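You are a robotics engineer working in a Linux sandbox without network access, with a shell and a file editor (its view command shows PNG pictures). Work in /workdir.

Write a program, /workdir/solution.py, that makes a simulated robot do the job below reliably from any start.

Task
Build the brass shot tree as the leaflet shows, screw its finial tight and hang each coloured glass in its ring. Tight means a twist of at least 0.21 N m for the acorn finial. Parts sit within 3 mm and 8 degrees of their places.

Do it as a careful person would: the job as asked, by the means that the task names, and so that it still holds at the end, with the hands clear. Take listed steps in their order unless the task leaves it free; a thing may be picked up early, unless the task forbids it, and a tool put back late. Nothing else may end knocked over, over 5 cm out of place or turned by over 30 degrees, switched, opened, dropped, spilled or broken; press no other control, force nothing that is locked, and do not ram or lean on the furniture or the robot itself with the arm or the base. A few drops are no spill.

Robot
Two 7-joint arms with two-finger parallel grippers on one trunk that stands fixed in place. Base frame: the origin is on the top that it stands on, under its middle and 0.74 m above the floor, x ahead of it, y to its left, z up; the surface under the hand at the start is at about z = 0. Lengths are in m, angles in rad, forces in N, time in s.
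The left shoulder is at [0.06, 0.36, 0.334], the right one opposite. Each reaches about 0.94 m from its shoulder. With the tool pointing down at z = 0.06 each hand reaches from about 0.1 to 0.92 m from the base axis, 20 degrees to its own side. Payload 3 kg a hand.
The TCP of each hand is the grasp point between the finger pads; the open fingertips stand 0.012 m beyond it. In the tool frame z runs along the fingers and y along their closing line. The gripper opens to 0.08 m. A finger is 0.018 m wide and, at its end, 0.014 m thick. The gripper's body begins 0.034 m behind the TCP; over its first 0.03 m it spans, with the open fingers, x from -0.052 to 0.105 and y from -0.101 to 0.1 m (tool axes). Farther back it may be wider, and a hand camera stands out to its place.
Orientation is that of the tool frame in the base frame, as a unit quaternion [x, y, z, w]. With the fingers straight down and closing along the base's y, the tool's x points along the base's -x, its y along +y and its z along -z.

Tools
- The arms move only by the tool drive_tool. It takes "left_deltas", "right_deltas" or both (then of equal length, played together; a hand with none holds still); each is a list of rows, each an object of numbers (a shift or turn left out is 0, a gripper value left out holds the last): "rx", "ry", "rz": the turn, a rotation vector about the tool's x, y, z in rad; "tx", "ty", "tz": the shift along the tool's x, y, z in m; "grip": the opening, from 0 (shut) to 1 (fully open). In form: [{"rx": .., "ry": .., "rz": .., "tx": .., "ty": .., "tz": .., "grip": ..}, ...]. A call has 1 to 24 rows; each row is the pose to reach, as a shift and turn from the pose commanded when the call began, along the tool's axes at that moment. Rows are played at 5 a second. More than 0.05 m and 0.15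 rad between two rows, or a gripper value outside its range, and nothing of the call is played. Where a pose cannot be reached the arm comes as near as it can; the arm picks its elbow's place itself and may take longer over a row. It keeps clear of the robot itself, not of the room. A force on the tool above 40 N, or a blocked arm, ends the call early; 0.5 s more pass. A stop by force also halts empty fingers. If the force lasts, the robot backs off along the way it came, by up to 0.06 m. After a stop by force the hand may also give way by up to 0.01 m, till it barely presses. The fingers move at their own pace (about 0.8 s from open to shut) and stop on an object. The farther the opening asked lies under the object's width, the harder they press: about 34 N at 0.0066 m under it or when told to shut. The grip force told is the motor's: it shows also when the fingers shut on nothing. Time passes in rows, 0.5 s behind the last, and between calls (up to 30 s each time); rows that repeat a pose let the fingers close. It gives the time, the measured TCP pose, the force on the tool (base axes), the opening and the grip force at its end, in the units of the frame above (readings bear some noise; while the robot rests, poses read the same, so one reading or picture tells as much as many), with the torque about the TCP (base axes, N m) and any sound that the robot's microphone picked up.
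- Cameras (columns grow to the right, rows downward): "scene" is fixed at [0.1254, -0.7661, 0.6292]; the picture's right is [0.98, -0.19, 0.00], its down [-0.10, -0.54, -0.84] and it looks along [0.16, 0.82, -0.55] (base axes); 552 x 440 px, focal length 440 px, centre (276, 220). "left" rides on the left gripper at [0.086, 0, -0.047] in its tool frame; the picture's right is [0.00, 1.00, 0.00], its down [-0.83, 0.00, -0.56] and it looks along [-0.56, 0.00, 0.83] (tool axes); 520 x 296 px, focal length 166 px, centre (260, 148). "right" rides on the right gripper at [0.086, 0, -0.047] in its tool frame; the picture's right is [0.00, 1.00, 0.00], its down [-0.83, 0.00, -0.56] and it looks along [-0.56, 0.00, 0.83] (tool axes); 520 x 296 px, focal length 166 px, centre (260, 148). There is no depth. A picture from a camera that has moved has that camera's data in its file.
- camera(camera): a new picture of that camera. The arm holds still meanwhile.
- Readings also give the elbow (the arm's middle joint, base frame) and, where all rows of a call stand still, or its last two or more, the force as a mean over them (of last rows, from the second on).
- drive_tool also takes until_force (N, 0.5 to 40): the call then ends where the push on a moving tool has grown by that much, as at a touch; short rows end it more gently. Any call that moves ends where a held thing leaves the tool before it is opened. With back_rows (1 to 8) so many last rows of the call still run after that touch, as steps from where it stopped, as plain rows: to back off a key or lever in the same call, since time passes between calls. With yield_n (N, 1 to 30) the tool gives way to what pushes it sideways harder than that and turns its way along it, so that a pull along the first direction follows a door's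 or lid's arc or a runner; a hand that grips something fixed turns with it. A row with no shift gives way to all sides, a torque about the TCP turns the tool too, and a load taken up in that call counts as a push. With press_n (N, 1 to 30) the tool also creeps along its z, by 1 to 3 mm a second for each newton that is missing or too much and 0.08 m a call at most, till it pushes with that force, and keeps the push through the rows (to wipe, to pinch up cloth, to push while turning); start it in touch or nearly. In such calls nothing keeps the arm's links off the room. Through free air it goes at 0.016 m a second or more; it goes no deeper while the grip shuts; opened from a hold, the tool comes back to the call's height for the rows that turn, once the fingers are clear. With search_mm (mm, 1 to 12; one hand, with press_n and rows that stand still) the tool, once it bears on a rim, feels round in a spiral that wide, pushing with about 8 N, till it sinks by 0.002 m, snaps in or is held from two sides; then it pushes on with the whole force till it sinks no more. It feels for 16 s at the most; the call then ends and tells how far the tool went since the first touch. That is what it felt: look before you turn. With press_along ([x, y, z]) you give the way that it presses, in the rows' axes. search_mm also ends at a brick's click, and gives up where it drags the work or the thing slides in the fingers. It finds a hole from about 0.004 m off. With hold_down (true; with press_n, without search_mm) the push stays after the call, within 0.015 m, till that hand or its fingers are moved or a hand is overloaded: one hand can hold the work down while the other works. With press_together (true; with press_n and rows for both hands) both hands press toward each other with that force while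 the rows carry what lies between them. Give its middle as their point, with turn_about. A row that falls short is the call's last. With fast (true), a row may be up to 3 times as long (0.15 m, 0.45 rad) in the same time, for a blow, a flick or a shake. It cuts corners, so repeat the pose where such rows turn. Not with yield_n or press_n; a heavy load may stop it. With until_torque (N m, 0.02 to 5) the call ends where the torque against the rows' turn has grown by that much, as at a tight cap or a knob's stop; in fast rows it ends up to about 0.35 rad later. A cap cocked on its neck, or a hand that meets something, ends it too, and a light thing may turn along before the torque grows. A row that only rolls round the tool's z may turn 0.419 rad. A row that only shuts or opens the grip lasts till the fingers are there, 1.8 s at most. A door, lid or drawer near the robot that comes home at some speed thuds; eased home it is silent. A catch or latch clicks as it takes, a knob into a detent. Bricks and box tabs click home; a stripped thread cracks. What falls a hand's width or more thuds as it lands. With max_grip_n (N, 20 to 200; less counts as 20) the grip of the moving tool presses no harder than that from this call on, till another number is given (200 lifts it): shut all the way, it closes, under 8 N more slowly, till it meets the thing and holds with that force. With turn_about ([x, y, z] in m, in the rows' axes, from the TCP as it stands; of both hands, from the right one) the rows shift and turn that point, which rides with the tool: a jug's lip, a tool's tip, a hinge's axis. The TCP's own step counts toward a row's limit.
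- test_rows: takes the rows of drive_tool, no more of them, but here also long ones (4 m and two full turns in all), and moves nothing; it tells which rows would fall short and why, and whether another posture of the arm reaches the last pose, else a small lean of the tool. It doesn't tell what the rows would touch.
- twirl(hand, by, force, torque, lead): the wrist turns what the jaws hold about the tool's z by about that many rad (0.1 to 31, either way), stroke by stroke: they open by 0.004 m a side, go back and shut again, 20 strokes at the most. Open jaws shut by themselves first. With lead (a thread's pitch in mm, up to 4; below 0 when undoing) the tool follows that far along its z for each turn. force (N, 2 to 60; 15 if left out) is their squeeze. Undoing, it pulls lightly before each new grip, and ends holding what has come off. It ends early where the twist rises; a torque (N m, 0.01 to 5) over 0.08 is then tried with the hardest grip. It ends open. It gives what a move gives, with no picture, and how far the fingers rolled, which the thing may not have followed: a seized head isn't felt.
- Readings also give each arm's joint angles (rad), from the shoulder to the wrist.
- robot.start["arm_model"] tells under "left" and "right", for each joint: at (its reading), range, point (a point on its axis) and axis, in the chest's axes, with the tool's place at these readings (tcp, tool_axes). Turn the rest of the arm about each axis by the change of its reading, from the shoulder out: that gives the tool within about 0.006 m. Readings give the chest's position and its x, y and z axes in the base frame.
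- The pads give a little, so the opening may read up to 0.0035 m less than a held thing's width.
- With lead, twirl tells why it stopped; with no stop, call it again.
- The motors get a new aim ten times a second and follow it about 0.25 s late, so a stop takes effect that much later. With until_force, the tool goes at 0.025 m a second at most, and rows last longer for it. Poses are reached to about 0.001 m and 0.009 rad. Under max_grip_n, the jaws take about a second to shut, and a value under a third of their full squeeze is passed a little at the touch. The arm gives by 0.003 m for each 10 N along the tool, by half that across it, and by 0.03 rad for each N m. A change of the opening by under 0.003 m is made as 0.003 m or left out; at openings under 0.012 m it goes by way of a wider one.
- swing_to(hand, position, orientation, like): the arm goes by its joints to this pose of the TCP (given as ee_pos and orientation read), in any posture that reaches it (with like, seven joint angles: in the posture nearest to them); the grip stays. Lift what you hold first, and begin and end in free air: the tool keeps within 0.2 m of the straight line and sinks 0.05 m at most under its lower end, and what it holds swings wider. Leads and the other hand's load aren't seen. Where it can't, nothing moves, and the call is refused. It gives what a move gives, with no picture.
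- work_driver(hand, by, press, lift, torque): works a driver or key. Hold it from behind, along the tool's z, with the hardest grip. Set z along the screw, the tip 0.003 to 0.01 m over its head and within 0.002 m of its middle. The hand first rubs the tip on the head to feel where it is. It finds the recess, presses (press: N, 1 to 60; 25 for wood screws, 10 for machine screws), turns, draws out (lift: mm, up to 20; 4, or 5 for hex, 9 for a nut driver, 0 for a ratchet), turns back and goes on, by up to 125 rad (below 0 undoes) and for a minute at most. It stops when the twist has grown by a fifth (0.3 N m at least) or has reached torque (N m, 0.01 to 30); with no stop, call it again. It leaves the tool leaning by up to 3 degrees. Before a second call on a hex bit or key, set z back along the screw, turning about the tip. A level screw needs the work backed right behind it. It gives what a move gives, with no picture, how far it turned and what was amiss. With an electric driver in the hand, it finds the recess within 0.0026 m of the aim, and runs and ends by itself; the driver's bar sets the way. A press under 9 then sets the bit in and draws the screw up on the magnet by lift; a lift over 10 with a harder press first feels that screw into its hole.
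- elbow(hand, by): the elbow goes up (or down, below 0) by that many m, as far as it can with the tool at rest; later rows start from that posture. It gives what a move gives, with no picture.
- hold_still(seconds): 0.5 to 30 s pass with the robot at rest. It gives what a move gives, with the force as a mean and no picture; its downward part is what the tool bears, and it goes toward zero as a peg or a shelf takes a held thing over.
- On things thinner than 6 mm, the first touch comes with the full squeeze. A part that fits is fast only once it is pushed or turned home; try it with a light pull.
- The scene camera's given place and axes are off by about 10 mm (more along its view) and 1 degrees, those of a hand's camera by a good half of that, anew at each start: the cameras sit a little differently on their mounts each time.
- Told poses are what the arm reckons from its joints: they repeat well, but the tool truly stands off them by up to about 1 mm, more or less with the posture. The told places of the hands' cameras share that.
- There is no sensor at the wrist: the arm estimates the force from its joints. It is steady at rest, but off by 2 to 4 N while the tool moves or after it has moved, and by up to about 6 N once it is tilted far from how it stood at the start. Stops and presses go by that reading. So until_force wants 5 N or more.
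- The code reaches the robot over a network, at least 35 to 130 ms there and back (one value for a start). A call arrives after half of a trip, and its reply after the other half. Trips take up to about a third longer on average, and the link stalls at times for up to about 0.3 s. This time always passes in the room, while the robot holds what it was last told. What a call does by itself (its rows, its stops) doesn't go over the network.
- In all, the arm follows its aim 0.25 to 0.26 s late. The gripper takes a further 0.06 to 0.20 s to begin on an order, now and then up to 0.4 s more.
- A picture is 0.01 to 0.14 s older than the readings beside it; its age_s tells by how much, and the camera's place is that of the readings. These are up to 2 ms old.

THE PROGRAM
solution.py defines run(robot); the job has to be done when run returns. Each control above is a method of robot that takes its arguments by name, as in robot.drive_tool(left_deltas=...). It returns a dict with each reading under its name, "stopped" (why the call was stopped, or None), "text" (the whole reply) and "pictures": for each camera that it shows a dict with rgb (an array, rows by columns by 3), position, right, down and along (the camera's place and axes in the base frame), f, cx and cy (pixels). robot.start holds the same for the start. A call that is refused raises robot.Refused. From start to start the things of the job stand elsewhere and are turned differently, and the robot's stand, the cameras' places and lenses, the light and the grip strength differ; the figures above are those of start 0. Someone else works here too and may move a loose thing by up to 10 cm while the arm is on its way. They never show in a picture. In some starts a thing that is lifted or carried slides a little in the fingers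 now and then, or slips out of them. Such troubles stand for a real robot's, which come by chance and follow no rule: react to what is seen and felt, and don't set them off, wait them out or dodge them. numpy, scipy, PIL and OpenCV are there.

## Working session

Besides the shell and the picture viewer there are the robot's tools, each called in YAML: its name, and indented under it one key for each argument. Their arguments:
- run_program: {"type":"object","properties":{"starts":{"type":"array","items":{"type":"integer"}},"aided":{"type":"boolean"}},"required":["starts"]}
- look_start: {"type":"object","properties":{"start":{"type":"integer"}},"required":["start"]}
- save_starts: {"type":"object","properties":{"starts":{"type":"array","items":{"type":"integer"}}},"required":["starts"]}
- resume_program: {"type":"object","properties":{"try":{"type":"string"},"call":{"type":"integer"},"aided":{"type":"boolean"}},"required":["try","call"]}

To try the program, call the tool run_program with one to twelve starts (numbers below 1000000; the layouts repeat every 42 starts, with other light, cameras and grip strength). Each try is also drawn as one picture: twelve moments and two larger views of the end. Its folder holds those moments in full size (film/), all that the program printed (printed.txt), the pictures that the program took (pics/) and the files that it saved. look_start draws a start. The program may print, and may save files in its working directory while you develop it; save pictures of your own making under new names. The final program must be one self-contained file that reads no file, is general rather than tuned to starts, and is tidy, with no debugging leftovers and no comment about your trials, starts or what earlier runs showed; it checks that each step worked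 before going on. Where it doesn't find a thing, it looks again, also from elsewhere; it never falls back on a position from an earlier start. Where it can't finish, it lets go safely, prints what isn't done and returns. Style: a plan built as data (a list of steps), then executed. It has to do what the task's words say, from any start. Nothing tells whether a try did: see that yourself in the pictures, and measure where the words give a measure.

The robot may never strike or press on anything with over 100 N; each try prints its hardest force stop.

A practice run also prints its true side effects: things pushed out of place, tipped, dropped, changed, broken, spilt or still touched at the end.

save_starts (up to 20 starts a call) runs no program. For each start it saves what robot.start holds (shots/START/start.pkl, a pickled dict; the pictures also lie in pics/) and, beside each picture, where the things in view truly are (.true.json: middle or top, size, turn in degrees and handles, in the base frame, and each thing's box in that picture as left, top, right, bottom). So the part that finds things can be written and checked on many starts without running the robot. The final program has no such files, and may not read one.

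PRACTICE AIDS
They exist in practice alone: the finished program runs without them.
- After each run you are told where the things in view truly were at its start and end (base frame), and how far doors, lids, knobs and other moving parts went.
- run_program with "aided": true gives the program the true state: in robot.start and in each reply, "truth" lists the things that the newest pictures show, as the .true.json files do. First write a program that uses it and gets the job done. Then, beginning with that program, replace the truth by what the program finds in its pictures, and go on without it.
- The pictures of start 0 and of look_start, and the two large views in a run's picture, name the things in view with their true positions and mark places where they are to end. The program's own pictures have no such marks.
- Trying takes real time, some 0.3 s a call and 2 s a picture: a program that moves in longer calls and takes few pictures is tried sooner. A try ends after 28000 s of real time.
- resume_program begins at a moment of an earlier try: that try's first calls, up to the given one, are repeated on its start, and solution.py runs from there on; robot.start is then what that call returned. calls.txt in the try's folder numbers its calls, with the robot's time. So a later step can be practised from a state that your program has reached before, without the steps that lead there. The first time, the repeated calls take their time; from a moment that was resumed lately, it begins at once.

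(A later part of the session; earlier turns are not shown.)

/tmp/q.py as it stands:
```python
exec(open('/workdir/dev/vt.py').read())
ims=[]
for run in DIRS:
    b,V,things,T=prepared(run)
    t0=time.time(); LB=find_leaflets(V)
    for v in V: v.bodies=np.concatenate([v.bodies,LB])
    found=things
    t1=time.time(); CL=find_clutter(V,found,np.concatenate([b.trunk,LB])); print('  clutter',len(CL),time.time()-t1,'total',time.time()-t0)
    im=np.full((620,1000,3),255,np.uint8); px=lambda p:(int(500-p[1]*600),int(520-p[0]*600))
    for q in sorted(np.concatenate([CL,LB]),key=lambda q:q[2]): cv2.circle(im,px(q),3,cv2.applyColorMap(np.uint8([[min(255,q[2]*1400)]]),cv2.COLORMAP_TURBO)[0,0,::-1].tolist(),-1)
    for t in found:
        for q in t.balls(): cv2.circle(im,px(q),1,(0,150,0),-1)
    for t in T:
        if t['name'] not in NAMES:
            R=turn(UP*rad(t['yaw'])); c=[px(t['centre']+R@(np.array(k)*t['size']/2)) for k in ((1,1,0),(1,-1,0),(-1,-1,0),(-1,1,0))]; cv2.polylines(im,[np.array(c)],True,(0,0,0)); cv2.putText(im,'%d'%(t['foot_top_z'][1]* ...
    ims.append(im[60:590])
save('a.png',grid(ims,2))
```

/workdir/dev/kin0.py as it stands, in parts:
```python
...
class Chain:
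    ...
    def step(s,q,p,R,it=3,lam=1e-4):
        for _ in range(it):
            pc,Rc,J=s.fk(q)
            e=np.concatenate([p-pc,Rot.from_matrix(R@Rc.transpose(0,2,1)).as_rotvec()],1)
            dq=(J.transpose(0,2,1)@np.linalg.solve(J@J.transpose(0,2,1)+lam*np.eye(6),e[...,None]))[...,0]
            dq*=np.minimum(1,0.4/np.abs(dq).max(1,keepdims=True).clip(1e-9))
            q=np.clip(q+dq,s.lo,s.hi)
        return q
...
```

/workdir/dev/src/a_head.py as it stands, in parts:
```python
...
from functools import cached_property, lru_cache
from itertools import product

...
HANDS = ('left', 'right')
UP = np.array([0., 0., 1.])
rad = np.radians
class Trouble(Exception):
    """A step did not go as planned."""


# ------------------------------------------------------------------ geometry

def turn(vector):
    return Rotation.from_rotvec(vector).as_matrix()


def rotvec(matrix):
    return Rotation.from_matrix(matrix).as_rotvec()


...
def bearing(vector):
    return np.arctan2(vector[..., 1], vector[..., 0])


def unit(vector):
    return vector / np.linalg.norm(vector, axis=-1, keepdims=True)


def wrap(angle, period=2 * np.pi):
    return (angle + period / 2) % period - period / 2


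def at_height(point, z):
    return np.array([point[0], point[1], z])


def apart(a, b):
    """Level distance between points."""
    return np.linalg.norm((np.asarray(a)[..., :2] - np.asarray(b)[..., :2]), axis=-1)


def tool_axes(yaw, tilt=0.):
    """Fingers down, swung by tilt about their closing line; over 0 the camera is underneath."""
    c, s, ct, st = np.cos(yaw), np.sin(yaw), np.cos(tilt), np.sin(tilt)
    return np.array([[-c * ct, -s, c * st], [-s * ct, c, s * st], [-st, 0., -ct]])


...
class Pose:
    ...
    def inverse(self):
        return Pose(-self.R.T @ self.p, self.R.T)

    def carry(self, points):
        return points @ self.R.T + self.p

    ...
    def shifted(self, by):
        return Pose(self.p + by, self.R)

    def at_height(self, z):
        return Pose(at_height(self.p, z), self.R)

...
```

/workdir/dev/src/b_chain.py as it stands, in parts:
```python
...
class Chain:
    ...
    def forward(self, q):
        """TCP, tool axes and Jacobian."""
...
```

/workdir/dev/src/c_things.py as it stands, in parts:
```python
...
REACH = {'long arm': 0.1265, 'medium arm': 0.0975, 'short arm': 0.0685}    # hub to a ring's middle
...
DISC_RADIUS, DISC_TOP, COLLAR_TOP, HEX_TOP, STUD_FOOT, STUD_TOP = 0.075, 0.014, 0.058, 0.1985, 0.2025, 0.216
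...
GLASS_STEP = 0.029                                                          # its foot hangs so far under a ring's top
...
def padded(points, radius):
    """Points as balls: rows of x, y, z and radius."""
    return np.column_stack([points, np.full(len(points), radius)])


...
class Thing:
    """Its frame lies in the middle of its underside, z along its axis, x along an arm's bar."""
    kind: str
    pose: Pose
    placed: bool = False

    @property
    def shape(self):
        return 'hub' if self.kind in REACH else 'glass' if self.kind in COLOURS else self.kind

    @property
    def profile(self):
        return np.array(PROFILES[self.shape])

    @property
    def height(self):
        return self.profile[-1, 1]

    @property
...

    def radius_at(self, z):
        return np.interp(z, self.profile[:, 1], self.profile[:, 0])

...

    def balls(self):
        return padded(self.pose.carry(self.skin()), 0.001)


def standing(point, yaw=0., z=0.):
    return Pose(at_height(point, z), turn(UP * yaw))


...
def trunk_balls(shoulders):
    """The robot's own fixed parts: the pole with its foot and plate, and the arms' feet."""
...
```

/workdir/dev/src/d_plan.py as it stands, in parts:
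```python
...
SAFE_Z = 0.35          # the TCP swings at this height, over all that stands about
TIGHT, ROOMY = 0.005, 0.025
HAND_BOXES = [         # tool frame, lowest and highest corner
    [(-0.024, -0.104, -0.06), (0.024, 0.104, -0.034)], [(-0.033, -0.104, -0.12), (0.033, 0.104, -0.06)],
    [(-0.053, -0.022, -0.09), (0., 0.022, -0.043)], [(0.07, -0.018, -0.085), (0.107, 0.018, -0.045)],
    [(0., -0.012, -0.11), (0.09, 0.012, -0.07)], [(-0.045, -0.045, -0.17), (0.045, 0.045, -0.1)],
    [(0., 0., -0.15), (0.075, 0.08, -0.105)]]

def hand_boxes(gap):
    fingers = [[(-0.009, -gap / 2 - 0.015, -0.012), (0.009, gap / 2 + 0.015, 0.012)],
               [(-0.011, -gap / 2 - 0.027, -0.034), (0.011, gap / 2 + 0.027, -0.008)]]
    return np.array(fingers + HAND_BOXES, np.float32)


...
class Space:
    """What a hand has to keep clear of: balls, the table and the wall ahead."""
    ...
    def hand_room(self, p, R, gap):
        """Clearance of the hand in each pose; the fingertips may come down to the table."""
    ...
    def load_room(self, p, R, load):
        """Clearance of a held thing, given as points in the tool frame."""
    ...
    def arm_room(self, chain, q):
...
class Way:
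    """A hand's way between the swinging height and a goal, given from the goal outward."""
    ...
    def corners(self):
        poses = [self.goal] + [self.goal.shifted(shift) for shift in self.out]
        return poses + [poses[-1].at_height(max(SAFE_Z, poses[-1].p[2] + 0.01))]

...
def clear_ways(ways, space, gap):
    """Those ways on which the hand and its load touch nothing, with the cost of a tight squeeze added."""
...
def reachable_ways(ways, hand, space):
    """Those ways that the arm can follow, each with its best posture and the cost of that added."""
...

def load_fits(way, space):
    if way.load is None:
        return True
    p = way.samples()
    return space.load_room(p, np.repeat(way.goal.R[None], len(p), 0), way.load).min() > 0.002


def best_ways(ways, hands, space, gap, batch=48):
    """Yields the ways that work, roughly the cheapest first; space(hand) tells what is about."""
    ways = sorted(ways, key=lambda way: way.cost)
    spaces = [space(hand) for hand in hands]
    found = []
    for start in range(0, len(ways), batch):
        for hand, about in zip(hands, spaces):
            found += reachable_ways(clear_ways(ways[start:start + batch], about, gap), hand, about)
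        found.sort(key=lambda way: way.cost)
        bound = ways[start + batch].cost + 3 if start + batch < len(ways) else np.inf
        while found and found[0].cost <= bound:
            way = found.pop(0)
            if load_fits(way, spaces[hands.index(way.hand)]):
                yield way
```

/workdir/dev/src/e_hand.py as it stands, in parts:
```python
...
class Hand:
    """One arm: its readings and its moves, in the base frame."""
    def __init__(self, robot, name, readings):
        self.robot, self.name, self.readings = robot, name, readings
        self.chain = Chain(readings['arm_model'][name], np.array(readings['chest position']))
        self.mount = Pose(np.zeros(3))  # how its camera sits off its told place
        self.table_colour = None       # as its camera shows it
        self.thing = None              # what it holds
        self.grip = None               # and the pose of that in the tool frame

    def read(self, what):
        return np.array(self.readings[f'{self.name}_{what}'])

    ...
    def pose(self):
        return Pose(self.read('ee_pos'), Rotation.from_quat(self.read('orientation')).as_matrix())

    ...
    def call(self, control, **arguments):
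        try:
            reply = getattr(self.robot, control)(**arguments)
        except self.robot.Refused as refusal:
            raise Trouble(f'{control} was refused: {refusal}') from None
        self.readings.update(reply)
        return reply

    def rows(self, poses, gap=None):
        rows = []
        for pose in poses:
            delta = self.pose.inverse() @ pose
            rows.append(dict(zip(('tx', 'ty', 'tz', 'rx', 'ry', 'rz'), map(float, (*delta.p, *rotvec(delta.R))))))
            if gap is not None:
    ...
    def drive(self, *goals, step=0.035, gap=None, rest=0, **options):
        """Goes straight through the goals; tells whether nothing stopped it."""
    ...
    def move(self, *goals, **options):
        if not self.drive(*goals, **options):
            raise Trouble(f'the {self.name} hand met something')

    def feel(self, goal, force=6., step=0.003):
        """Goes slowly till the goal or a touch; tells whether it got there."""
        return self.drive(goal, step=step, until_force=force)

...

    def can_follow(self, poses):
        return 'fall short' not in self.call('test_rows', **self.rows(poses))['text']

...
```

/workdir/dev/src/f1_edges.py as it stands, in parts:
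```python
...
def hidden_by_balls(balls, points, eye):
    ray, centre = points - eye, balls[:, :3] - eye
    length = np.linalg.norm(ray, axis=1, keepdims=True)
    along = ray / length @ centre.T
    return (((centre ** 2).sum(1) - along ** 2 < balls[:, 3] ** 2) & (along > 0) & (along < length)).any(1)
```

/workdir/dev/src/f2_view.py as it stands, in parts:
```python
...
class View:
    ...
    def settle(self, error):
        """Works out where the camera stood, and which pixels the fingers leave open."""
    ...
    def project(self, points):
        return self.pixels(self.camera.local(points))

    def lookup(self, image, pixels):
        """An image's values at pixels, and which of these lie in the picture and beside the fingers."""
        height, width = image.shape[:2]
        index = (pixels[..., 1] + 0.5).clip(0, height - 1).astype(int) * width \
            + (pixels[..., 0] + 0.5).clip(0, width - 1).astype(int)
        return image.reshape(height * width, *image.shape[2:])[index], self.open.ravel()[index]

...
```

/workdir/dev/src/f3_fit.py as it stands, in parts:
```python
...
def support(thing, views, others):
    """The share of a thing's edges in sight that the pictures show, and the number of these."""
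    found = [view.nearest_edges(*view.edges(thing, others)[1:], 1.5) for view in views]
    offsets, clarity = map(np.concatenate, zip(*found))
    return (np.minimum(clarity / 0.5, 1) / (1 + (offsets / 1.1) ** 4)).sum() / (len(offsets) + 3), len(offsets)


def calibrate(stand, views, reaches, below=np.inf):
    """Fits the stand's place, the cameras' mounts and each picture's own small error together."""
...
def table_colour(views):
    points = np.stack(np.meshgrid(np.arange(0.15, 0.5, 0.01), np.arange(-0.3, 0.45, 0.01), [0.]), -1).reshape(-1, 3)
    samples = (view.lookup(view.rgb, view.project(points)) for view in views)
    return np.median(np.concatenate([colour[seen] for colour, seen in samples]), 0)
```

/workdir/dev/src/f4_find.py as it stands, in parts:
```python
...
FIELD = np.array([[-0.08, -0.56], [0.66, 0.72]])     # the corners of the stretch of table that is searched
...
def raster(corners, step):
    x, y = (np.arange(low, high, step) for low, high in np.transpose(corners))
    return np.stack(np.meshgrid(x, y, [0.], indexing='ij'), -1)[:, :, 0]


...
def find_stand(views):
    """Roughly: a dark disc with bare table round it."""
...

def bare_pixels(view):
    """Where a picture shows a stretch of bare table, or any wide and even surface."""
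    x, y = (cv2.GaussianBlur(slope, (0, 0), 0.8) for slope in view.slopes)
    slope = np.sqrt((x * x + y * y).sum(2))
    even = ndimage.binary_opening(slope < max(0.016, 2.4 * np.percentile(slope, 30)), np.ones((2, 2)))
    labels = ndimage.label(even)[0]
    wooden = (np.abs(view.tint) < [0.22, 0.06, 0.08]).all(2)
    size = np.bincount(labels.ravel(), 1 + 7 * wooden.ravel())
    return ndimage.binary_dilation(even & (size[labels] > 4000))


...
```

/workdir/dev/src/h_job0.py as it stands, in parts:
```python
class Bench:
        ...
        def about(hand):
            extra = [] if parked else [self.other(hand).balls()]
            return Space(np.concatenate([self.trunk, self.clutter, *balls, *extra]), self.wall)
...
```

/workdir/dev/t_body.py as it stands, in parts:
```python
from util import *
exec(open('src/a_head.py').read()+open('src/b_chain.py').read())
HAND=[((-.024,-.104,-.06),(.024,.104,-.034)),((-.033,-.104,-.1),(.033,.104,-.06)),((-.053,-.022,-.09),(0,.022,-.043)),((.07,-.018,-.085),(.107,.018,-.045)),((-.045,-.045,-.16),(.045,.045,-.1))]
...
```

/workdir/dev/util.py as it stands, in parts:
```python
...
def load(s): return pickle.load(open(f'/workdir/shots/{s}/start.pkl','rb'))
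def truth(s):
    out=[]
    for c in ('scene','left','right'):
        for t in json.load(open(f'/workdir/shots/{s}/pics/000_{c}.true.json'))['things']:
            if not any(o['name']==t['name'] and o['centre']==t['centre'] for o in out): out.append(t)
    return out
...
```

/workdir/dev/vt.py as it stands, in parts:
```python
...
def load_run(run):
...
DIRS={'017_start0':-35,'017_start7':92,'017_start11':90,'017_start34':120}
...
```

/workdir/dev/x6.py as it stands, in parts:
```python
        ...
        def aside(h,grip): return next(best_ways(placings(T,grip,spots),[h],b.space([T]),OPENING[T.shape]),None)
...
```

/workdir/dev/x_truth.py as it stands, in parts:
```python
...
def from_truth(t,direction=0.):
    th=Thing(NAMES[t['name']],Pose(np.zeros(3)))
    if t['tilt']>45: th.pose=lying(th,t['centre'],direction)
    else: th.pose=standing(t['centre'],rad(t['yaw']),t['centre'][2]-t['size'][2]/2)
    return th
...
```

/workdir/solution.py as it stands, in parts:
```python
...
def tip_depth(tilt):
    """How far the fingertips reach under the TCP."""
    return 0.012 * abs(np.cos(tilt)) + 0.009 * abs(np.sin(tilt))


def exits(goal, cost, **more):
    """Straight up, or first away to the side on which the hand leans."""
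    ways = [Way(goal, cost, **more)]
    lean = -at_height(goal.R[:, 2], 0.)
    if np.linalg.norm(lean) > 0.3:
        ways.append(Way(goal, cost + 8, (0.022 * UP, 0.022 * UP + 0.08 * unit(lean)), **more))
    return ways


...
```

View /workdir/v/a.png

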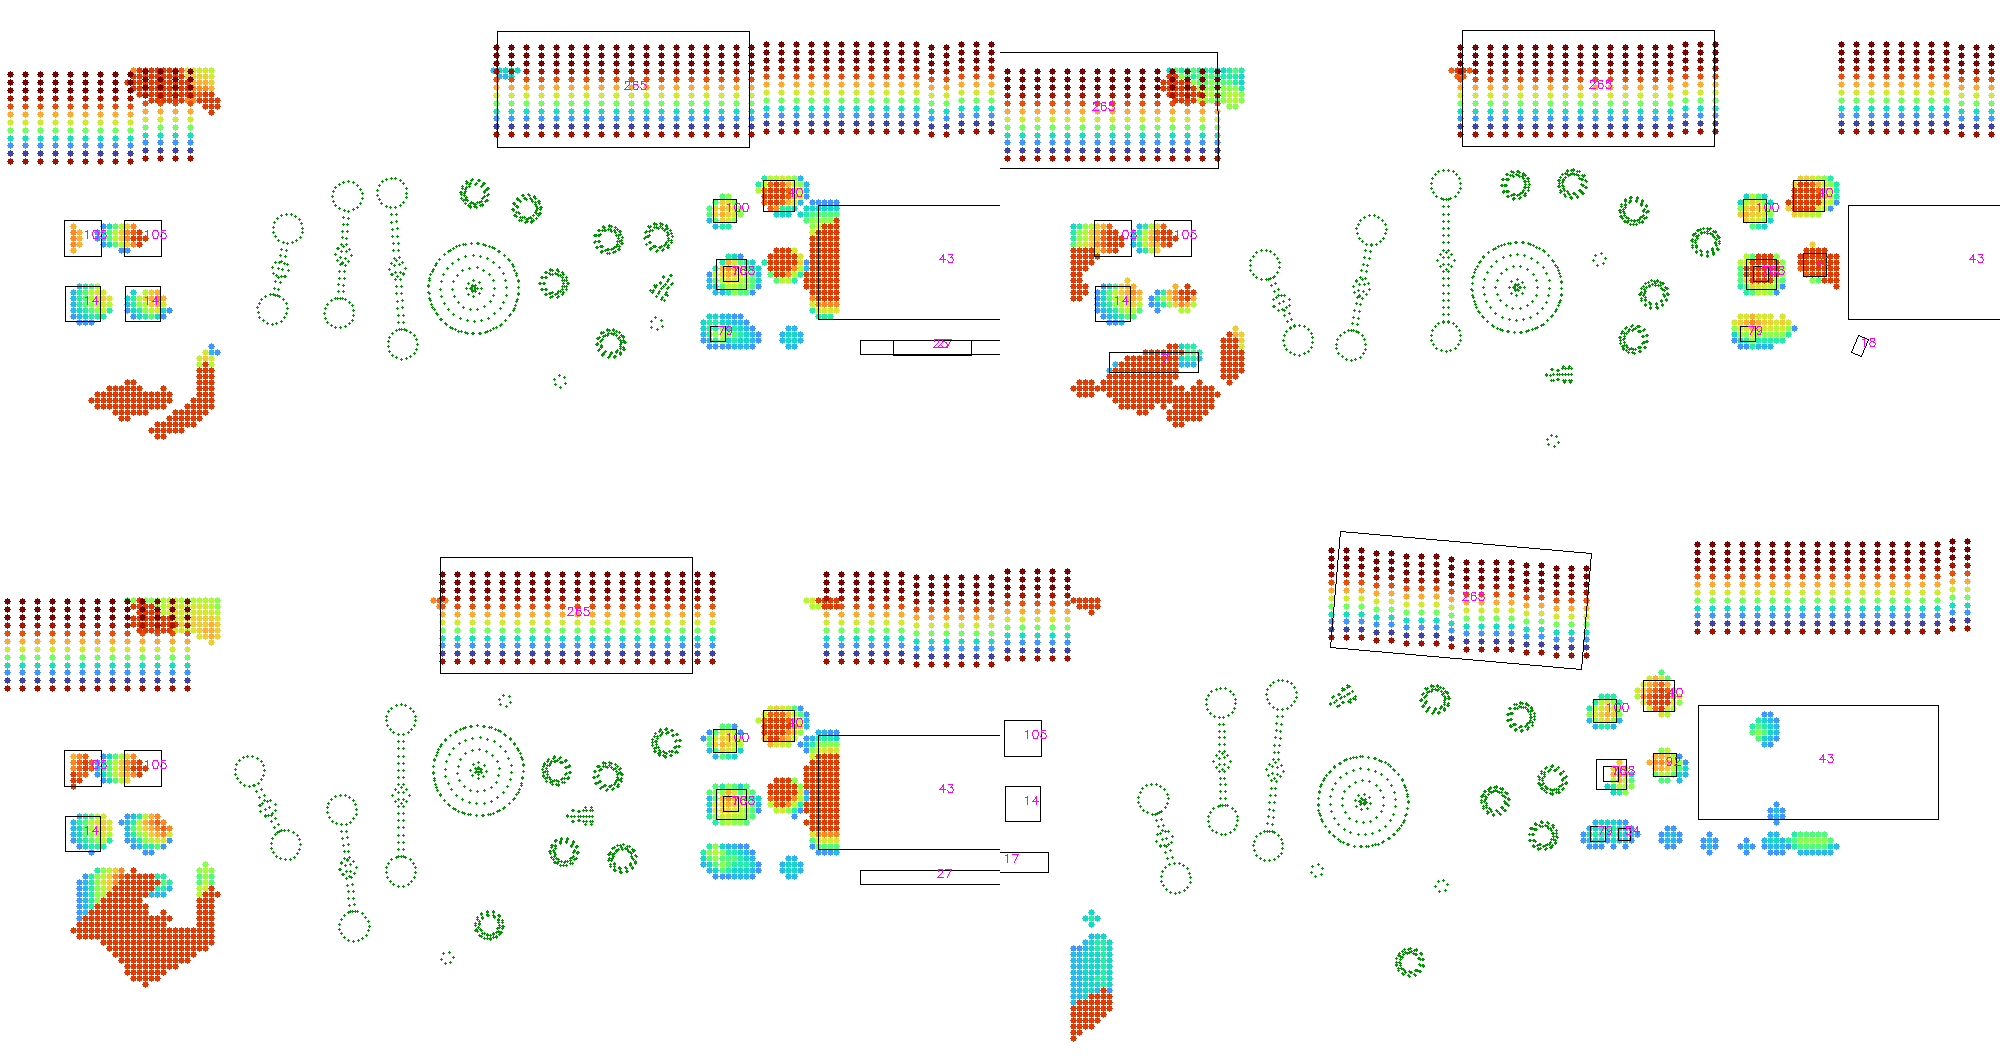

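```bash
cd /workdir/dev; python - <<'E'
s=open('src/f4_find.py').read()
i=s.index('def bare_pixels')
s=s[:i]+'''def wooden(view):
    return (np.abs(view.tint) < [0.3, 0.06, 0.08]).all(2)


def bare_pixels(view):
    """Where a picture shows a stretch of bare table, or any wide and even surface."""
    x, y = (cv2.GaussianBlur(slope, (0, 0), 0.8) for slope in view.slopes)
    slope = np.sqrt((x * x + y * y).sum(2))
    even = ndimage.binary_opening(slope < max(0.016, 2.4 * np.percentile(slope, 30)), np.ones((2, 2)))
    labels = ndimage.label(even)[0]
    size = np.bincount(labels.ravel(), 1 + 7 * wooden(view).ravel())
    return ndimage.binary_dilation(even & (size[labels] > 4000))


def find_clutter(views, things, fixed):
    """Balls over what else stands about, as high as the pictures leave it possible; and spots of open table."""
    places = raster(FIELD, 0.01)[:, :, None] + np.outer(np.arange(0.005, 0.16, 0.01), UP)
    foot = places[:, :, 0]
    free, looks = np.zeros((2, *places.shape[:3]))
    table, shown = np.zeros((2, *foot.shape[:2]))
    for view in views:
        pixels = view.project(places)
        bare, seen = view.lookup(bare_pixels(view), pixels)
        free, looks = free + (bare & seen), looks + seen
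        table += (bare & seen)[..., 0] & view.lookup(wooden(view), pixels[:, :, 0])[0]
        shown += seen[..., 0] & ~hidden_by_balls(view.bodies, foot.reshape(-1, 3), view.camera.p).reshape(shown.shape)
    ours = cKDTree(np.concatenate([thing.balls()[:, :2] for thing in things])).query(foot[..., :2])[0] < 0.026
    known = ours | (shown < 2)
    for *centre, radius in fixed[fixed[:, 2] < 0.1]:
        known |= apart(foot, centre) < radius + 0.025
    solid = np.logical_and.accumulate((free <= looks // 6)[..., 1:], 2) & ~known[..., None]
    solid[..., :7] |= solid[..., 3:4]
    solid = ndimage.binary_dilation(solid & solid[..., 2:3])
    spots = ndimage.binary_erosion(ours | (table >= 2), iterations=4)
    return padded(places[:, :, 1:][solid & ~ndimage.binary_erosion(solid)], 0.008), foot[::2, ::2][spots[::2, ::2]]
'''
open('src/f4_find.py','w').write(s)
E
sed -i 's/CL=find_clutter/CL,SP=find_clutter/; s/^    for t in found:/    for q in SP: cv2.circle(im,px(q),1,(150,150,150),-1)\n    for t in found:/' /tmp/q.py; python /tmp/q.py
cat > /tmp/q3.py <<'E'
exec(open('/workdir/dev/vt.py').read())
for run in DIRS:
    b,V=load_run(run); T=pickle.load(open(f'/workdir/runs/{run}/truth.pkl','rb')); St=from_truth([t for t in T if t['name']=='tree stand'][0])
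    for h in b.hands: h.table_colour=table_colour([v for v in V if v.hand is h])
    W=[v for v in V if v.tag=='survey']; N=[v for v in V if v.tag!='survey']
    S=find_stand(W); calibrate(S,W,(10,8,6,3,2),0.02); e1=(S.pose.p-St.pose.p)*1e3
    calibrate(S,W,(4,3,2,1.5)); e2=(S.pose.p-St.pose.p)*1e3
    for v in N: v.settle(v.error)
    calibrate(S,V,(6,4,3,2),0.06); e3=(S.pose.p-St.pose.p)*1e3
    print(run,e1,e2,e3,'true yaw',np.degrees(St.yaw)%60)
    M=[h.mount for h in b.hands]; P=S.pose; E=[v.error for v in V]
    for y in range(0,60,10):
        for h,m in zip(b.hands,M): h.mount=m
        for v,e in zip(V,E): v.settle(e)
        S.pose=standing(P.p,rad(y)); calibrate(S,V,(4,3,2,2,1.5,1.5))
        print('   ',y,'->%.1f'%(np.degrees(S.yaw)%60),'sup %.3f top %.3f'%(support(S,N,[])[0],support(S,[v for v in N if v.tag=='top'],[])[0]),(S.pose.p-St.pose.p)[:2]*1e3,end='')
        if y%20: print()
E
python /tmp/q3.py
```

```text
  clutter 4930 2.1947944164276123 total 2.4279768466949463
  clutter 5186 2.0331900119781494 total 2.1422884464263916
  clutter 5593 1.7630290985107422 total 1.8409779071807861
  clutter 2456 1.785970687866211 total 1.885802984237671
017_start0 [ 2.851 -0.566  0.   ] [ 1.774 -0.522  0.   ] [ 0.758 -0.488  0.   ] true yaw 32.0
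    0 ->58.7 sup 0.818 top 0.831 [ 0.688 -0.519]    10 ->28.8 sup 0.853 top 0.941 [ 0.687 -0.332]
    20 ->30.7 sup 0.850 top 0.937 [ 0.668 -0.334]    30 ->31.2 sup 0.845 top 0.928 [ 0.662 -0.355]
    40 ->31.4 sup 0.848 top 0.935 [ 0.666 -0.337]    50 ->47.0 sup 0.815 top 0.847 [ 0.715 -0.471]
017_start7 [ 1.435 -0.6    0.   ] [ 1.685 -0.195  0.   ] [ 0.568 -0.14   0.   ] true yaw 28.0
    0 ->25.4 sup 0.812 top 0.839 [ 0.42  -0.191]    10 ->28.6 sup 0.823 top 0.850 [ 0.365 -0.183]
    20 ->29.1 sup 0.820 top 0.849 [ 0.362 -0.177]    30 ->29.2 sup 0.820 top 0.850 [ 0.353 -0.175]
    40 ->29.2 sup 0.821 top 0.851 [ 0.347 -0.179]    50 ->31.7 sup 0.818 top 0.850 [ 0.35  -0.197]
017_start11 [ 1.426 -0.438  0.   ] [1.048 0.196 0.   ] [ 0.597 -0.225  0.   ] true yaw 56.0
    0 ->57.0 sup 0.907 top 0.935 [ 0.419 -0.163]    10 ->57.0 sup 0.907 top 0.935 [ 0.419 -0.163]
    20 ->57.2 sup 0.906 top 0.934 [ 0.421 -0.17 ]    30 ->57.0 sup 0.905 top 0.933 [ 0.421 -0.17 ]
    40 ->57.0 sup 0.905 top 0.933 [ 0.42  -0.166]    50 ->57.0 sup 0.905 top 0.933 [ 0.42  -0.166]
017_start34 [0.459 0.831 0.   ] [0.147 1.055 0.   ] [-0.375  0.196  0.   ] true yaw 21.0
    0 ->21.3 sup 0.882 top 0.903 [-0.47   0.278]    10 ->21.3 sup 0.879 top 0.899 [-0.446  0.259]
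    20 ->21.3 sup 0.880 top 0.899 [-0.448  0.259]    30 ->21.2 sup 0.880 top 0.901 [-0.451  0.278]
    40 ->21.3 sup 0.882 top 0.903 [-0.47   0.278]    50 ->21.6 sup 0.883 top 0.905 [-0.455  0.279]
```

View /workdir/v/a.png

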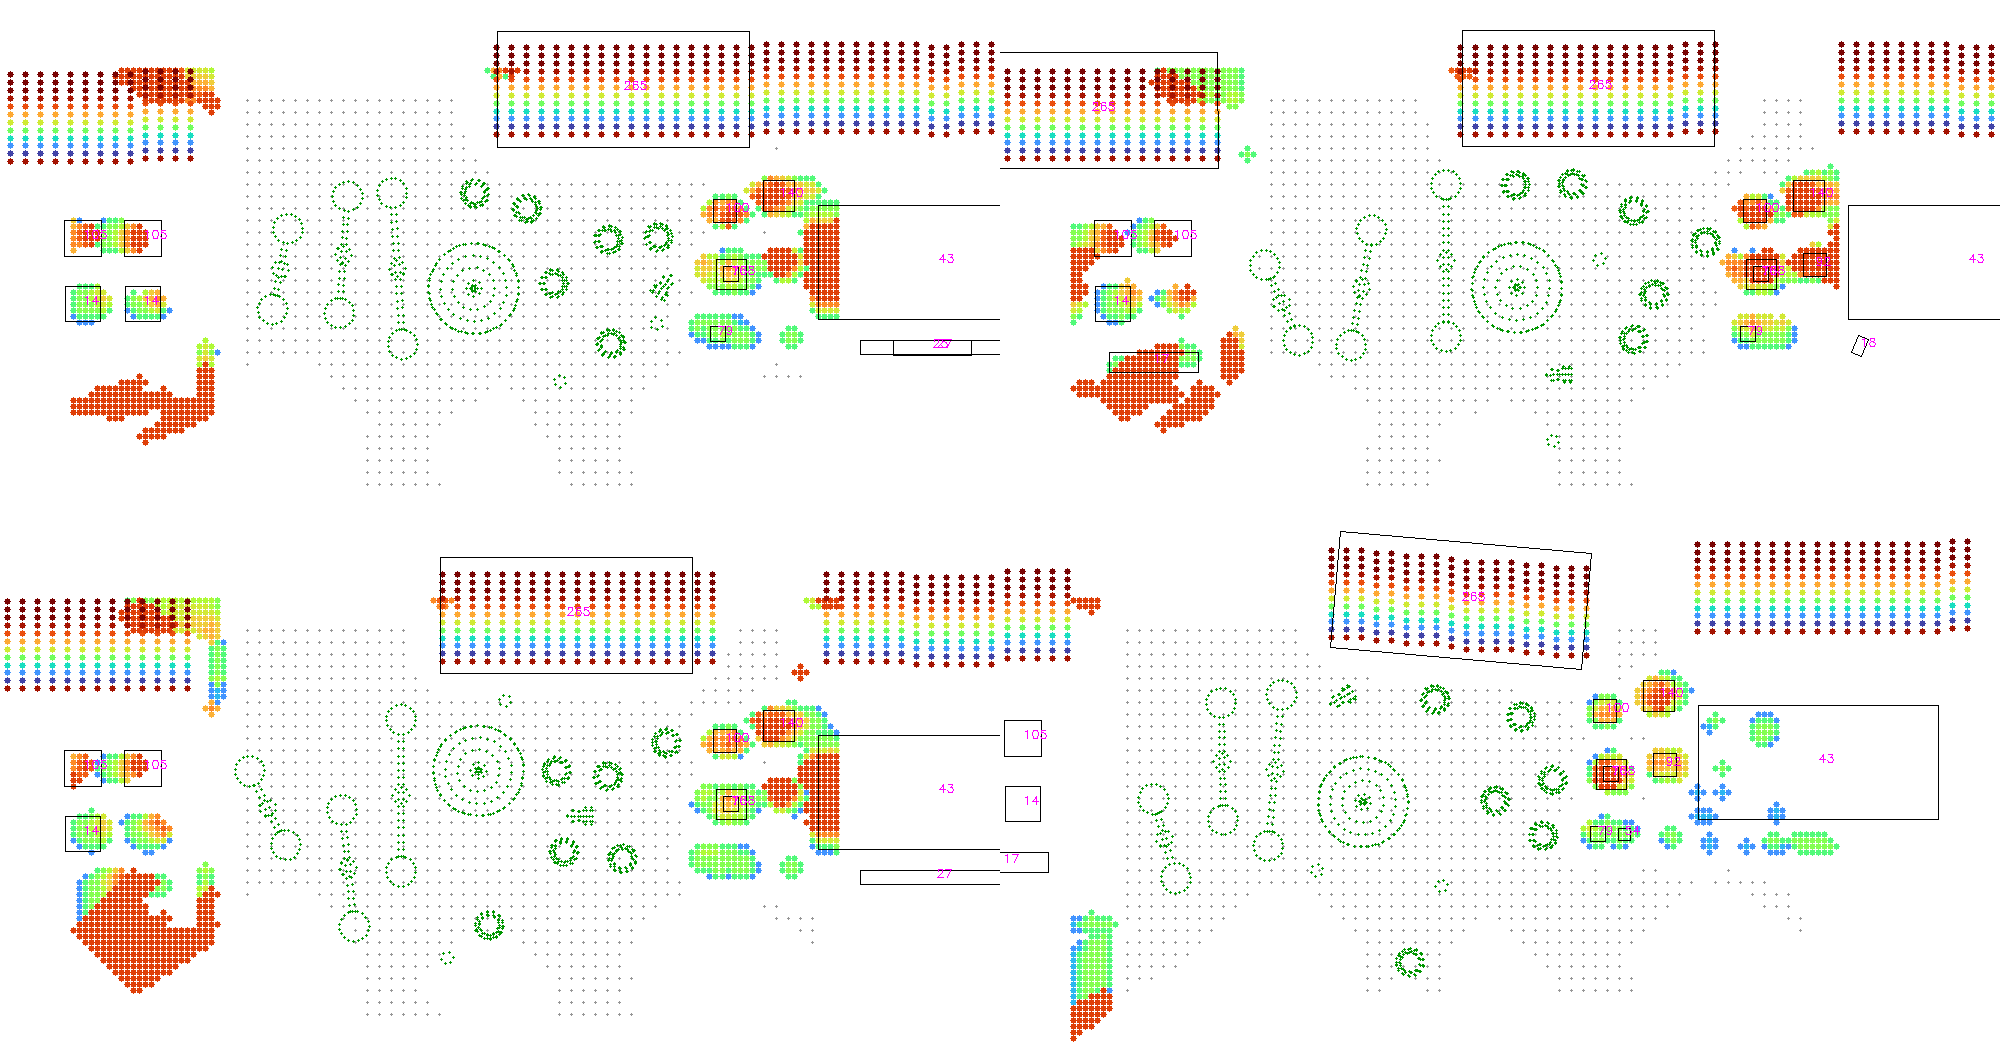

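```bash
cd /workdir/dev; python - <<'E'
import re
def sub(f,a,b):
    s=open(f).read(); assert a in s,(f,a); open(f,'w').write(s.replace(a,b))
sub('src/f4_find.py','looks // 6','looks // 8'); sub('src/f4_find.py','[0.3, 0.06, 0.08]','[0.25, 0.06, 0.08]')
sub('src/a_head.py','from itertools import product','from itertools import islice, product')
sub('src/c_things.py',"    placed: bool = False\n","    placed: bool = False           # part of the tree\n    lost: bool = False             # last seen at its pose, but no longer there\n")
sub('src/c_things.py','''    def radius_at(self, z):''','''    @property
    def loose(self):
        return not self.placed and not self.lost

    def radius_at(self, z):''')
sub('src/d_plan.py','''def hand_boxes(gap):
    fingers''','''def hand_boxes(gap):
    """With no gap given, the fingers are left out."""
    if gap is None:
        return np.array(HAND_BOXES, np.float32)
    fingers''')
sub('src/d_plan.py','''def load_fits(way, space):
    if way.load is None:''','''def load_fits(way, space):
    if way.load is None or not len(way.load):''')
s=open('src/d_plan.py').read()
s+='''

def joint_path(postures, step):
    """Postures on the straight ways between some, the first left out."""
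    return np.concatenate([np.linspace(a, b, int(np.abs(b - a)[:6].max() / step + abs(b - a)[6] / step / 3) + 2)[1:]
                           for a, b in zip(postures, postures[1:])])


def routes(hand, goal, space):
    """Yields lists of postures over which an arm swings clear of everything, the shorter first."""
    chain, start = hand.chain, hand.read('joint angles')

    def room(q):
        p, R, _ = chain.forward(q)
        free = np.minimum(space.hand_room(p, R, hand.gap), space.arm_room(chain, q))
        if hand.thing:
            free = np.minimum(free, space.load_room(p, R, hand.grip.carry(hand.thing.skin())) - 0.002)
        return free.min()

    needed = min(0.02, room(np.array([start, goal])) - 0.002)
    scatter = np.random.default_rng(0).normal(size=(240, 7)) * np.linspace(0.1, 0.7, 240)[:, None]
    vias = np.clip((start + goal) / 2 + scatter * [1, 1, 1, 1, 1, 1, 2], chain.low + 0.15, chain.high - 0.15)
    options = [[start, goal]] + [[start, via, goal] for via in vias[chain.forward(vias)[0][:, 2] > SAFE_Z]]
    for postures in options:
        if room(np.array(postures)) >= needed and room(joint_path(postures, 0.06)) >= needed:
            yield joint_path(postures, 1.3)
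'''
open('src/d_plan.py','w').write(s)

s=open('src/e_hand.py').read()
s=s.replace('''        self.readings.update(reply)
        return reply
''','''        self.readings.update(reply)
        if self.thing:
            thing, thing.pose = self.thing, self.pose @ self.grip
            if self.gap < 0.012 or 'left the tool' in (reply.get('stopped') or ''):
                self.thing, thing.lost = None, True
                raise Trouble(f'the {thing.kind} slipped out of the {self.name} hand')
        return reply
''')
i=s.index('    def feel('); j=s.index('    def can_follow')
s=s[:i]+'''    def feel(self, goal, step=0.004):
        """Goes slowly till the goal or a touch that lasts; tells how far short it ended."""
        for force in (6., 7., 8., 8.):
            before = self.pose.p
            if self.drive(goal, step=step, until_force=force):
                break
            if force > 6 and np.linalg.norm(self.pose.p - before) < 0.002:
                break
        return np.linalg.norm(self.pose.p - goal.p)

    def settle(self, goal):
        """Takes out what is left of a move's error."""
        for _ in range(2):
            error = self.pose.inverse() @ goal
            if np.linalg.norm(error.p) > 0.0004 or np.linalg.norm(rotvec(error.R)) > 0.01:
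                self.move(goal)

    def jaws(self, gap):
        self.call('drive_tool', **self.rows([self.pose], gap))

    def release(self):
        thing, self.thing = self.thing, None
        self.jaws(OPENING[thing.shape])

    def rise(self):
        """Goes up to the swinging height, by the way on which it came."""
        while self.trail:
            self.move(self.trail[-1])
            self.trail.pop()
        if self.pose.p[2] < SAFE_Z - 0.01:
            self.move(self.pose.at_height(SAFE_Z))

    def swing(self, pose, posture):
        """Tells whether the arm got there."""
        try:
            reply = self.call('swing_to', hand=self.name, position=pose.p.tolist(), like=posture.tolist(),
                              orientation=Rotation.from_matrix(pose.R).as_quat().tolist())
        except Refusal:
            return False
        if reply['stopped']:
            raise Trouble(f'the {self.name} arm was stopped in its swing: {reply["stopped"]}')
        return np.linalg.norm(self.pose.p - pose.p) < 0.01

    def travel(self, pose, posture, space):
        """Swings to a pose; where a route is refused, it takes another."""
        for attempt in range(6):
            route = next(islice(routes(self, posture, space), attempt, None), None)
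            if route is None:
                break
            poses = [*map(Pose, *self.chain.forward(route)[:2])][:-1] + [pose]
            if all(map(self.swing, poses, route)):
                return
        raise Trouble(f'the {self.name} arm found no way to swing')

'''+s[j:]
s=s.replace("raise Trouble(f'{control} was refused","raise Refusal(f'{control} was refused")
s=s.replace('''        self.grip = None               # and the pose of that in the tool frame
''','''        self.grip = None               # and the pose of that in the tool frame
        self.trail = []                # the corners by which it has come in under something
''')
i=s.index('    def can_follow'); j=s.index('    def balls')
s=s[:i]+s[j:]
open('src/e_hand.py','w').write(s)
sub('src/a_head.py','''    """A step did not go as planned."""
''','''    """A step did not go as planned."""


class Refusal(Trouble):
    """The robot would not carry out a call."""
''')
E
git init -q /workdir/dev 2>/dev/null; mv src/h_job0.py old_job0.py
cat > src/g_grasp.py <<'E'


# ---------------------------------------------------------- grasps and places

OPENING = {'hub': 0.046, 'sleeve': 0.038, 'glass': 0.066, 'finial': 0.046}
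TILTS = rad([0, -12, 12, -24, 24, -36, 36, -48, -62])
YAWS = rad(np.arange(0, 360, 15))


def tip_depth(tilt):
    """How far the fingertips reach under the TCP."""
    return 0.012 * abs(np.cos(tilt)) + 0.009 * abs(np.sin(tilt))


def exits(goal, cost, **more):
    """Straight up, or first away to the side on which the hand leans."""
    ways = [Way(goal, cost, **more)]
    lean = -at_height(goal.R[:, 2], 0.)
    if np.linalg.norm(lean) > 0.3:
        ways += [Way(goal, cost + 8, (rise * UP, rise * UP + 0.08 * unit(lean)), **more) for rise in (0.022, 0.006)]
    return ways


def grasps(thing):
    """Ways to take a thing; the closing line stays level. Ways with the same note give the same grip."""
    ways = []
    if thing.upright:
        for tilt, yaw in product(TILTS, YAWS):
            cost, z = 8 * tilt ** 2, {'sleeve': 0.043, 'glass': 0.049, 'finial': 0.015}.get(thing.shape)
            if thing.kind in REACH:
                astride = abs(wrap(yaw, np.pi)) < rad(35)
                cost = 2 * cost + 2 * (not astride) + 3 * (abs(wrap(yaw, np.pi)) < rad(20))
                z = tip_depth(tilt) + (0.003 if astride else 0.0065)
            goal = Pose(thing.pose.p + z * UP, tool_axes(thing.yaw * (thing.kind in REACH) + yaw, tilt))
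            ways += exits(goal, cost, note=(tilt, yaw * (thing.kind in REACH)))
    else:
        along = {'sleeve': 0.023, 'glass': 0.046, 'finial': 0.009}[thing.shape]
        point, ground = thing.pose.p + along * thing.pose.R[:, 2], thing.balls()[:, 2].min().clip(0)
        for tilt, flip, skew in product(rad(np.arange(-60, 30, 6)), (0, np.pi), rad([0, 12, -12, 22, -22])):
            goal = Pose(at_height(point, max(point[2], ground + tip_depth(tilt) + 0.002)),
                        tool_axes(bearing(thing.pose.R[:, 2]) + flip + skew, tilt))
            ways += exits(goal, 2 * tilt ** 2 + 45 * abs(skew), note=(tilt, flip))
    return [replace(way, load=grip_on(thing, way.goal).carry(thing.skin())) for way in ways]


def grip_on(thing, tool):
    """A thing's pose in the tool frame, once the fingers have brought its axis midway between them."""
    grip = tool.inverse() @ thing.pose
    axis = grip.R[:, 2]
    square = turn(np.cross(axis, unit(axis * [1, 0, 1])))
    pivot = grip.p - axis * (axis @ grip.p)
    return Pose(pivot * [1, 0, 1] + square @ (grip.p - pivot), square @ grip.R)


def spun(pose, angles):
    """A pose turned about the upright through its origin."""
    return [Pose(pose.p, turn(UP * angle) @ pose.R) for angle in angles]
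E
cat > src/h_bench.py <<'E'


# ------------------------------------------------------------------ the bench

class Bench:
    """The hands, what is known of the things about them, and the ways that follow from it."""

    def __init__(self, robot):
        readings = dict(robot.start)
        self.hands = [Hand(robot, name, readings) for name in HANDS]
        self.trunk = trunk_balls([hand.chain.shoulder for hand in self.hands])
        self.things, self.stand = [], None
        self.leaflets, self.clutter, self.wall = np.zeros((0, 4)), np.zeros((0, 4)), 0.8
        self.spots = np.zeros((0, 3))          # open table
        self.berths = {}
        for hand, side in zip(self.hands, (1, -1)):
            pose = Pose(hand.chain.shoulder + [0.2, 0.38 * side, 0.06], tool_axes(side * rad(40)))
            self.berths[hand] = reachable_ways([Way(pose)], hand, Space(self.trunk, self.wall))[0]

    def other(self, hand):
        return self.hands[hand is self.hands[0]]

    def besides(self, *things):
        """The other things whose places are known."""
        return [thing for thing in self.things if not thing.lost and thing not in things]

    def space(self, things):
        return Space(np.concatenate([self.trunk, self.leaflets, self.clutter, *(t.balls() for t in things)]), self.wall)

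    def swing(self, way):
        hand = way.hand
        hand.rise()
        space = self.space(self.besides(hand.thing))
        space.balls = np.concatenate([space.balls, self.other(hand).balls()])
        hand.travel(way.corners()[-1], way.posture, space)

    def park(self, hand):
        if np.linalg.norm(hand.pose.p - self.berths[hand].corners()[-1].p) > 0.02:
            self.swing(self.berths[hand])

    def enter(self, way):
        """Brings a hand to the entry of a way, with the other one aside."""
        self.park(self.other(way.hand))
        self.swing(way)

    def best(self, ways, things, gap, hands=None):
        return next(best_ways(ways, hands or self.hands, self.space(things), gap), None)

    def choose(self, thing, things, put):
        """The cheapest way to take a thing, among others, for whose grip put() finds a way on; and its cost."""
        best, known = (None, np.inf), {}
        for way in best_ways(grasps(thing), self.hands, self.space(things), OPENING[thing.shape]):
            if way.cost + 2 > best[1] or len(known) > (8 if best[0] else 40):
                break
            key = (way.hand, way.note)
            if key not in known:
                known[key] = put(way.hand, grip_on(thing, way.goal))
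            if known[key] and way.cost + known[key].cost < best[1]:
                best = (way, way.cost + known[key].cost)
        return best

    def blockers(self, thing):
        """The fewest loose things that have to go before a thing can be taken."""
        loose = [other for other in self.besides(thing) if other.loose]
        gap, options = OPENING[thing.shape], []
        for way in islice(best_ways(grasps(thing), self.hands, self.space(self.besides(thing, *loose)), gap), 60):
            spaces = [Space(other.balls(), np.inf) for other in loose]
            options.append([other for other, space in zip(loose, spaces)
                            if not clear_ways([way], space, gap) or not load_fits(way, space)])
        return min(options, key=len, default=[])

    def way_on(self, step, thing, things, hand, grip):
        """The best way to bring a held thing to its place on the tree; its note is the thing's pose at the end."""
        place, skin, space = step.place(things), thing.skin(), self.space(things)
        if step.action == 'hang':
            lifts, skin = [0.], skin[skin[:, 2] > GLASS_STEP + 0.006]
        else:
            post = next(other for other in things if other.kind == 'stand')
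            space.balls = space.balls[apart(space.balls, place.p) > 0.012]
            skin = skin[np.hypot(skin[:, 0], skin[:, 1]) > 0.02]
            lifts, tool = np.arange(0.001, max(HEX_TOP - 0.008 - place.p[2], 0.0025), 0.001), place @ grip.inverse()
            room = Space(post.balls(), np.inf).hand_room(tool.p + np.outer(lifts, UP), np.tile(tool.R, (len(lifts), 1, 1)), None)
            lifts = lifts[np.minimum.accumulate(room[::-1])[::-1] >= TIGHT][:41:20]
        poses = spun(place, (0., np.pi) if thing.kind in REACH else YAWS)
        ways = [Way(pose.shifted(lift * UP) @ grip.inverse(), 5. * k, load=grip.carry(skin), note=pose.shifted(lift * UP))
                for (k, lift), pose in product(enumerate(lifts), poses)]
        return next(best_ways(ways, [hand], space, OPENING[thing.shape]), None)

    def way_aside(self, thing, rest, hand, grip):
        """The best way to put a held thing down on open table, upright if it can, else as it rested."""
        others = self.besides(thing)
        balls = self.space(others).balls
        room = np.min([apart(self.spots[:, None], part).min(1) - part[0, 3] for part in
                       (balls[(balls[:, 3] == size) & (balls[:, 2] < 0.15)] for size in np.unique(balls[balls[:, 2] < 0.15, 3]))], 0)
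        size = REACH.get(thing.kind, 0.) + 0.025
        from_post = apart(self.spots, self.stand.pose.p) - size
        cost = 200 * (0.08 + size - room).clip(0) + 300 * (0.22 - from_post).clip(0) + 15 * from_post \
            + 40 * abs(self.spots[:, 0] - 0.38) + 99 * (apart(self.spots, rest.p) < 0.03)
        for other in others:
            if not other.upright:
                cost += 200 * (0.14 - apart(self.spots, other.middle)).clip(0)
        order = [k for k in np.argsort(cost) if room[k] > size + 0.012][:60:3]
        level = rest.shifted(-replace(thing, pose=rest).balls()[:, 2].min().round(3) * UP)
        attitudes = [(Pose(np.zeros(3)), 0.)] * (thing.upright or thing.shape != 'finial') \
            + [(Pose(level.p * UP, level.R), 30.)] * (level.R[2, 2] < 0.9)
        ways = [Way(pose @ grip.inverse(), cost[k] + extra, load=grip.carry(thing.skin()), note=pose)
                for k, (attitude, extra) in product(order, attitudes)
                for pose in spun(attitude.shifted(self.spots[k] * [1, 1, 0]), YAWS[::2])]
        ways = [way for way in ways if way.goal.p[2] > tip_depth(np.arccos(-way.goal.R[2, 2].clip(-1, 1))) + 0.001]
        return self.best(ways, others, OPENING[thing.shape], [hand])
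E
python - <<'E'
def sub(f,a,b):
    s=open(f).read(); assert a in s,(f,a); open(f,'w').write(s.replace(a,b))
f='/workdir/dev/src/d_plan.py'
sub(f,'''work, roughly the cheapest first; space(hand) tells what is about."""''','''work, roughly the cheapest first."""''')
sub(f,'''    spaces = [space(hand) for hand in hands]
''','')
sub(f,'''        for hand, about in zip(hands, spaces):
            found += reachable_ways(clear_ways(ways[start:start + batch], about, gap), hand, about)
''','''        clear = clear_ways(ways[start:start + batch], space, gap)
        for hand in hands:
            found += reachable_ways(clear, hand, space)
''')
sub(f,"spaces[hands.index(way.hand)]","space")
E
```

```text
(no output)
```

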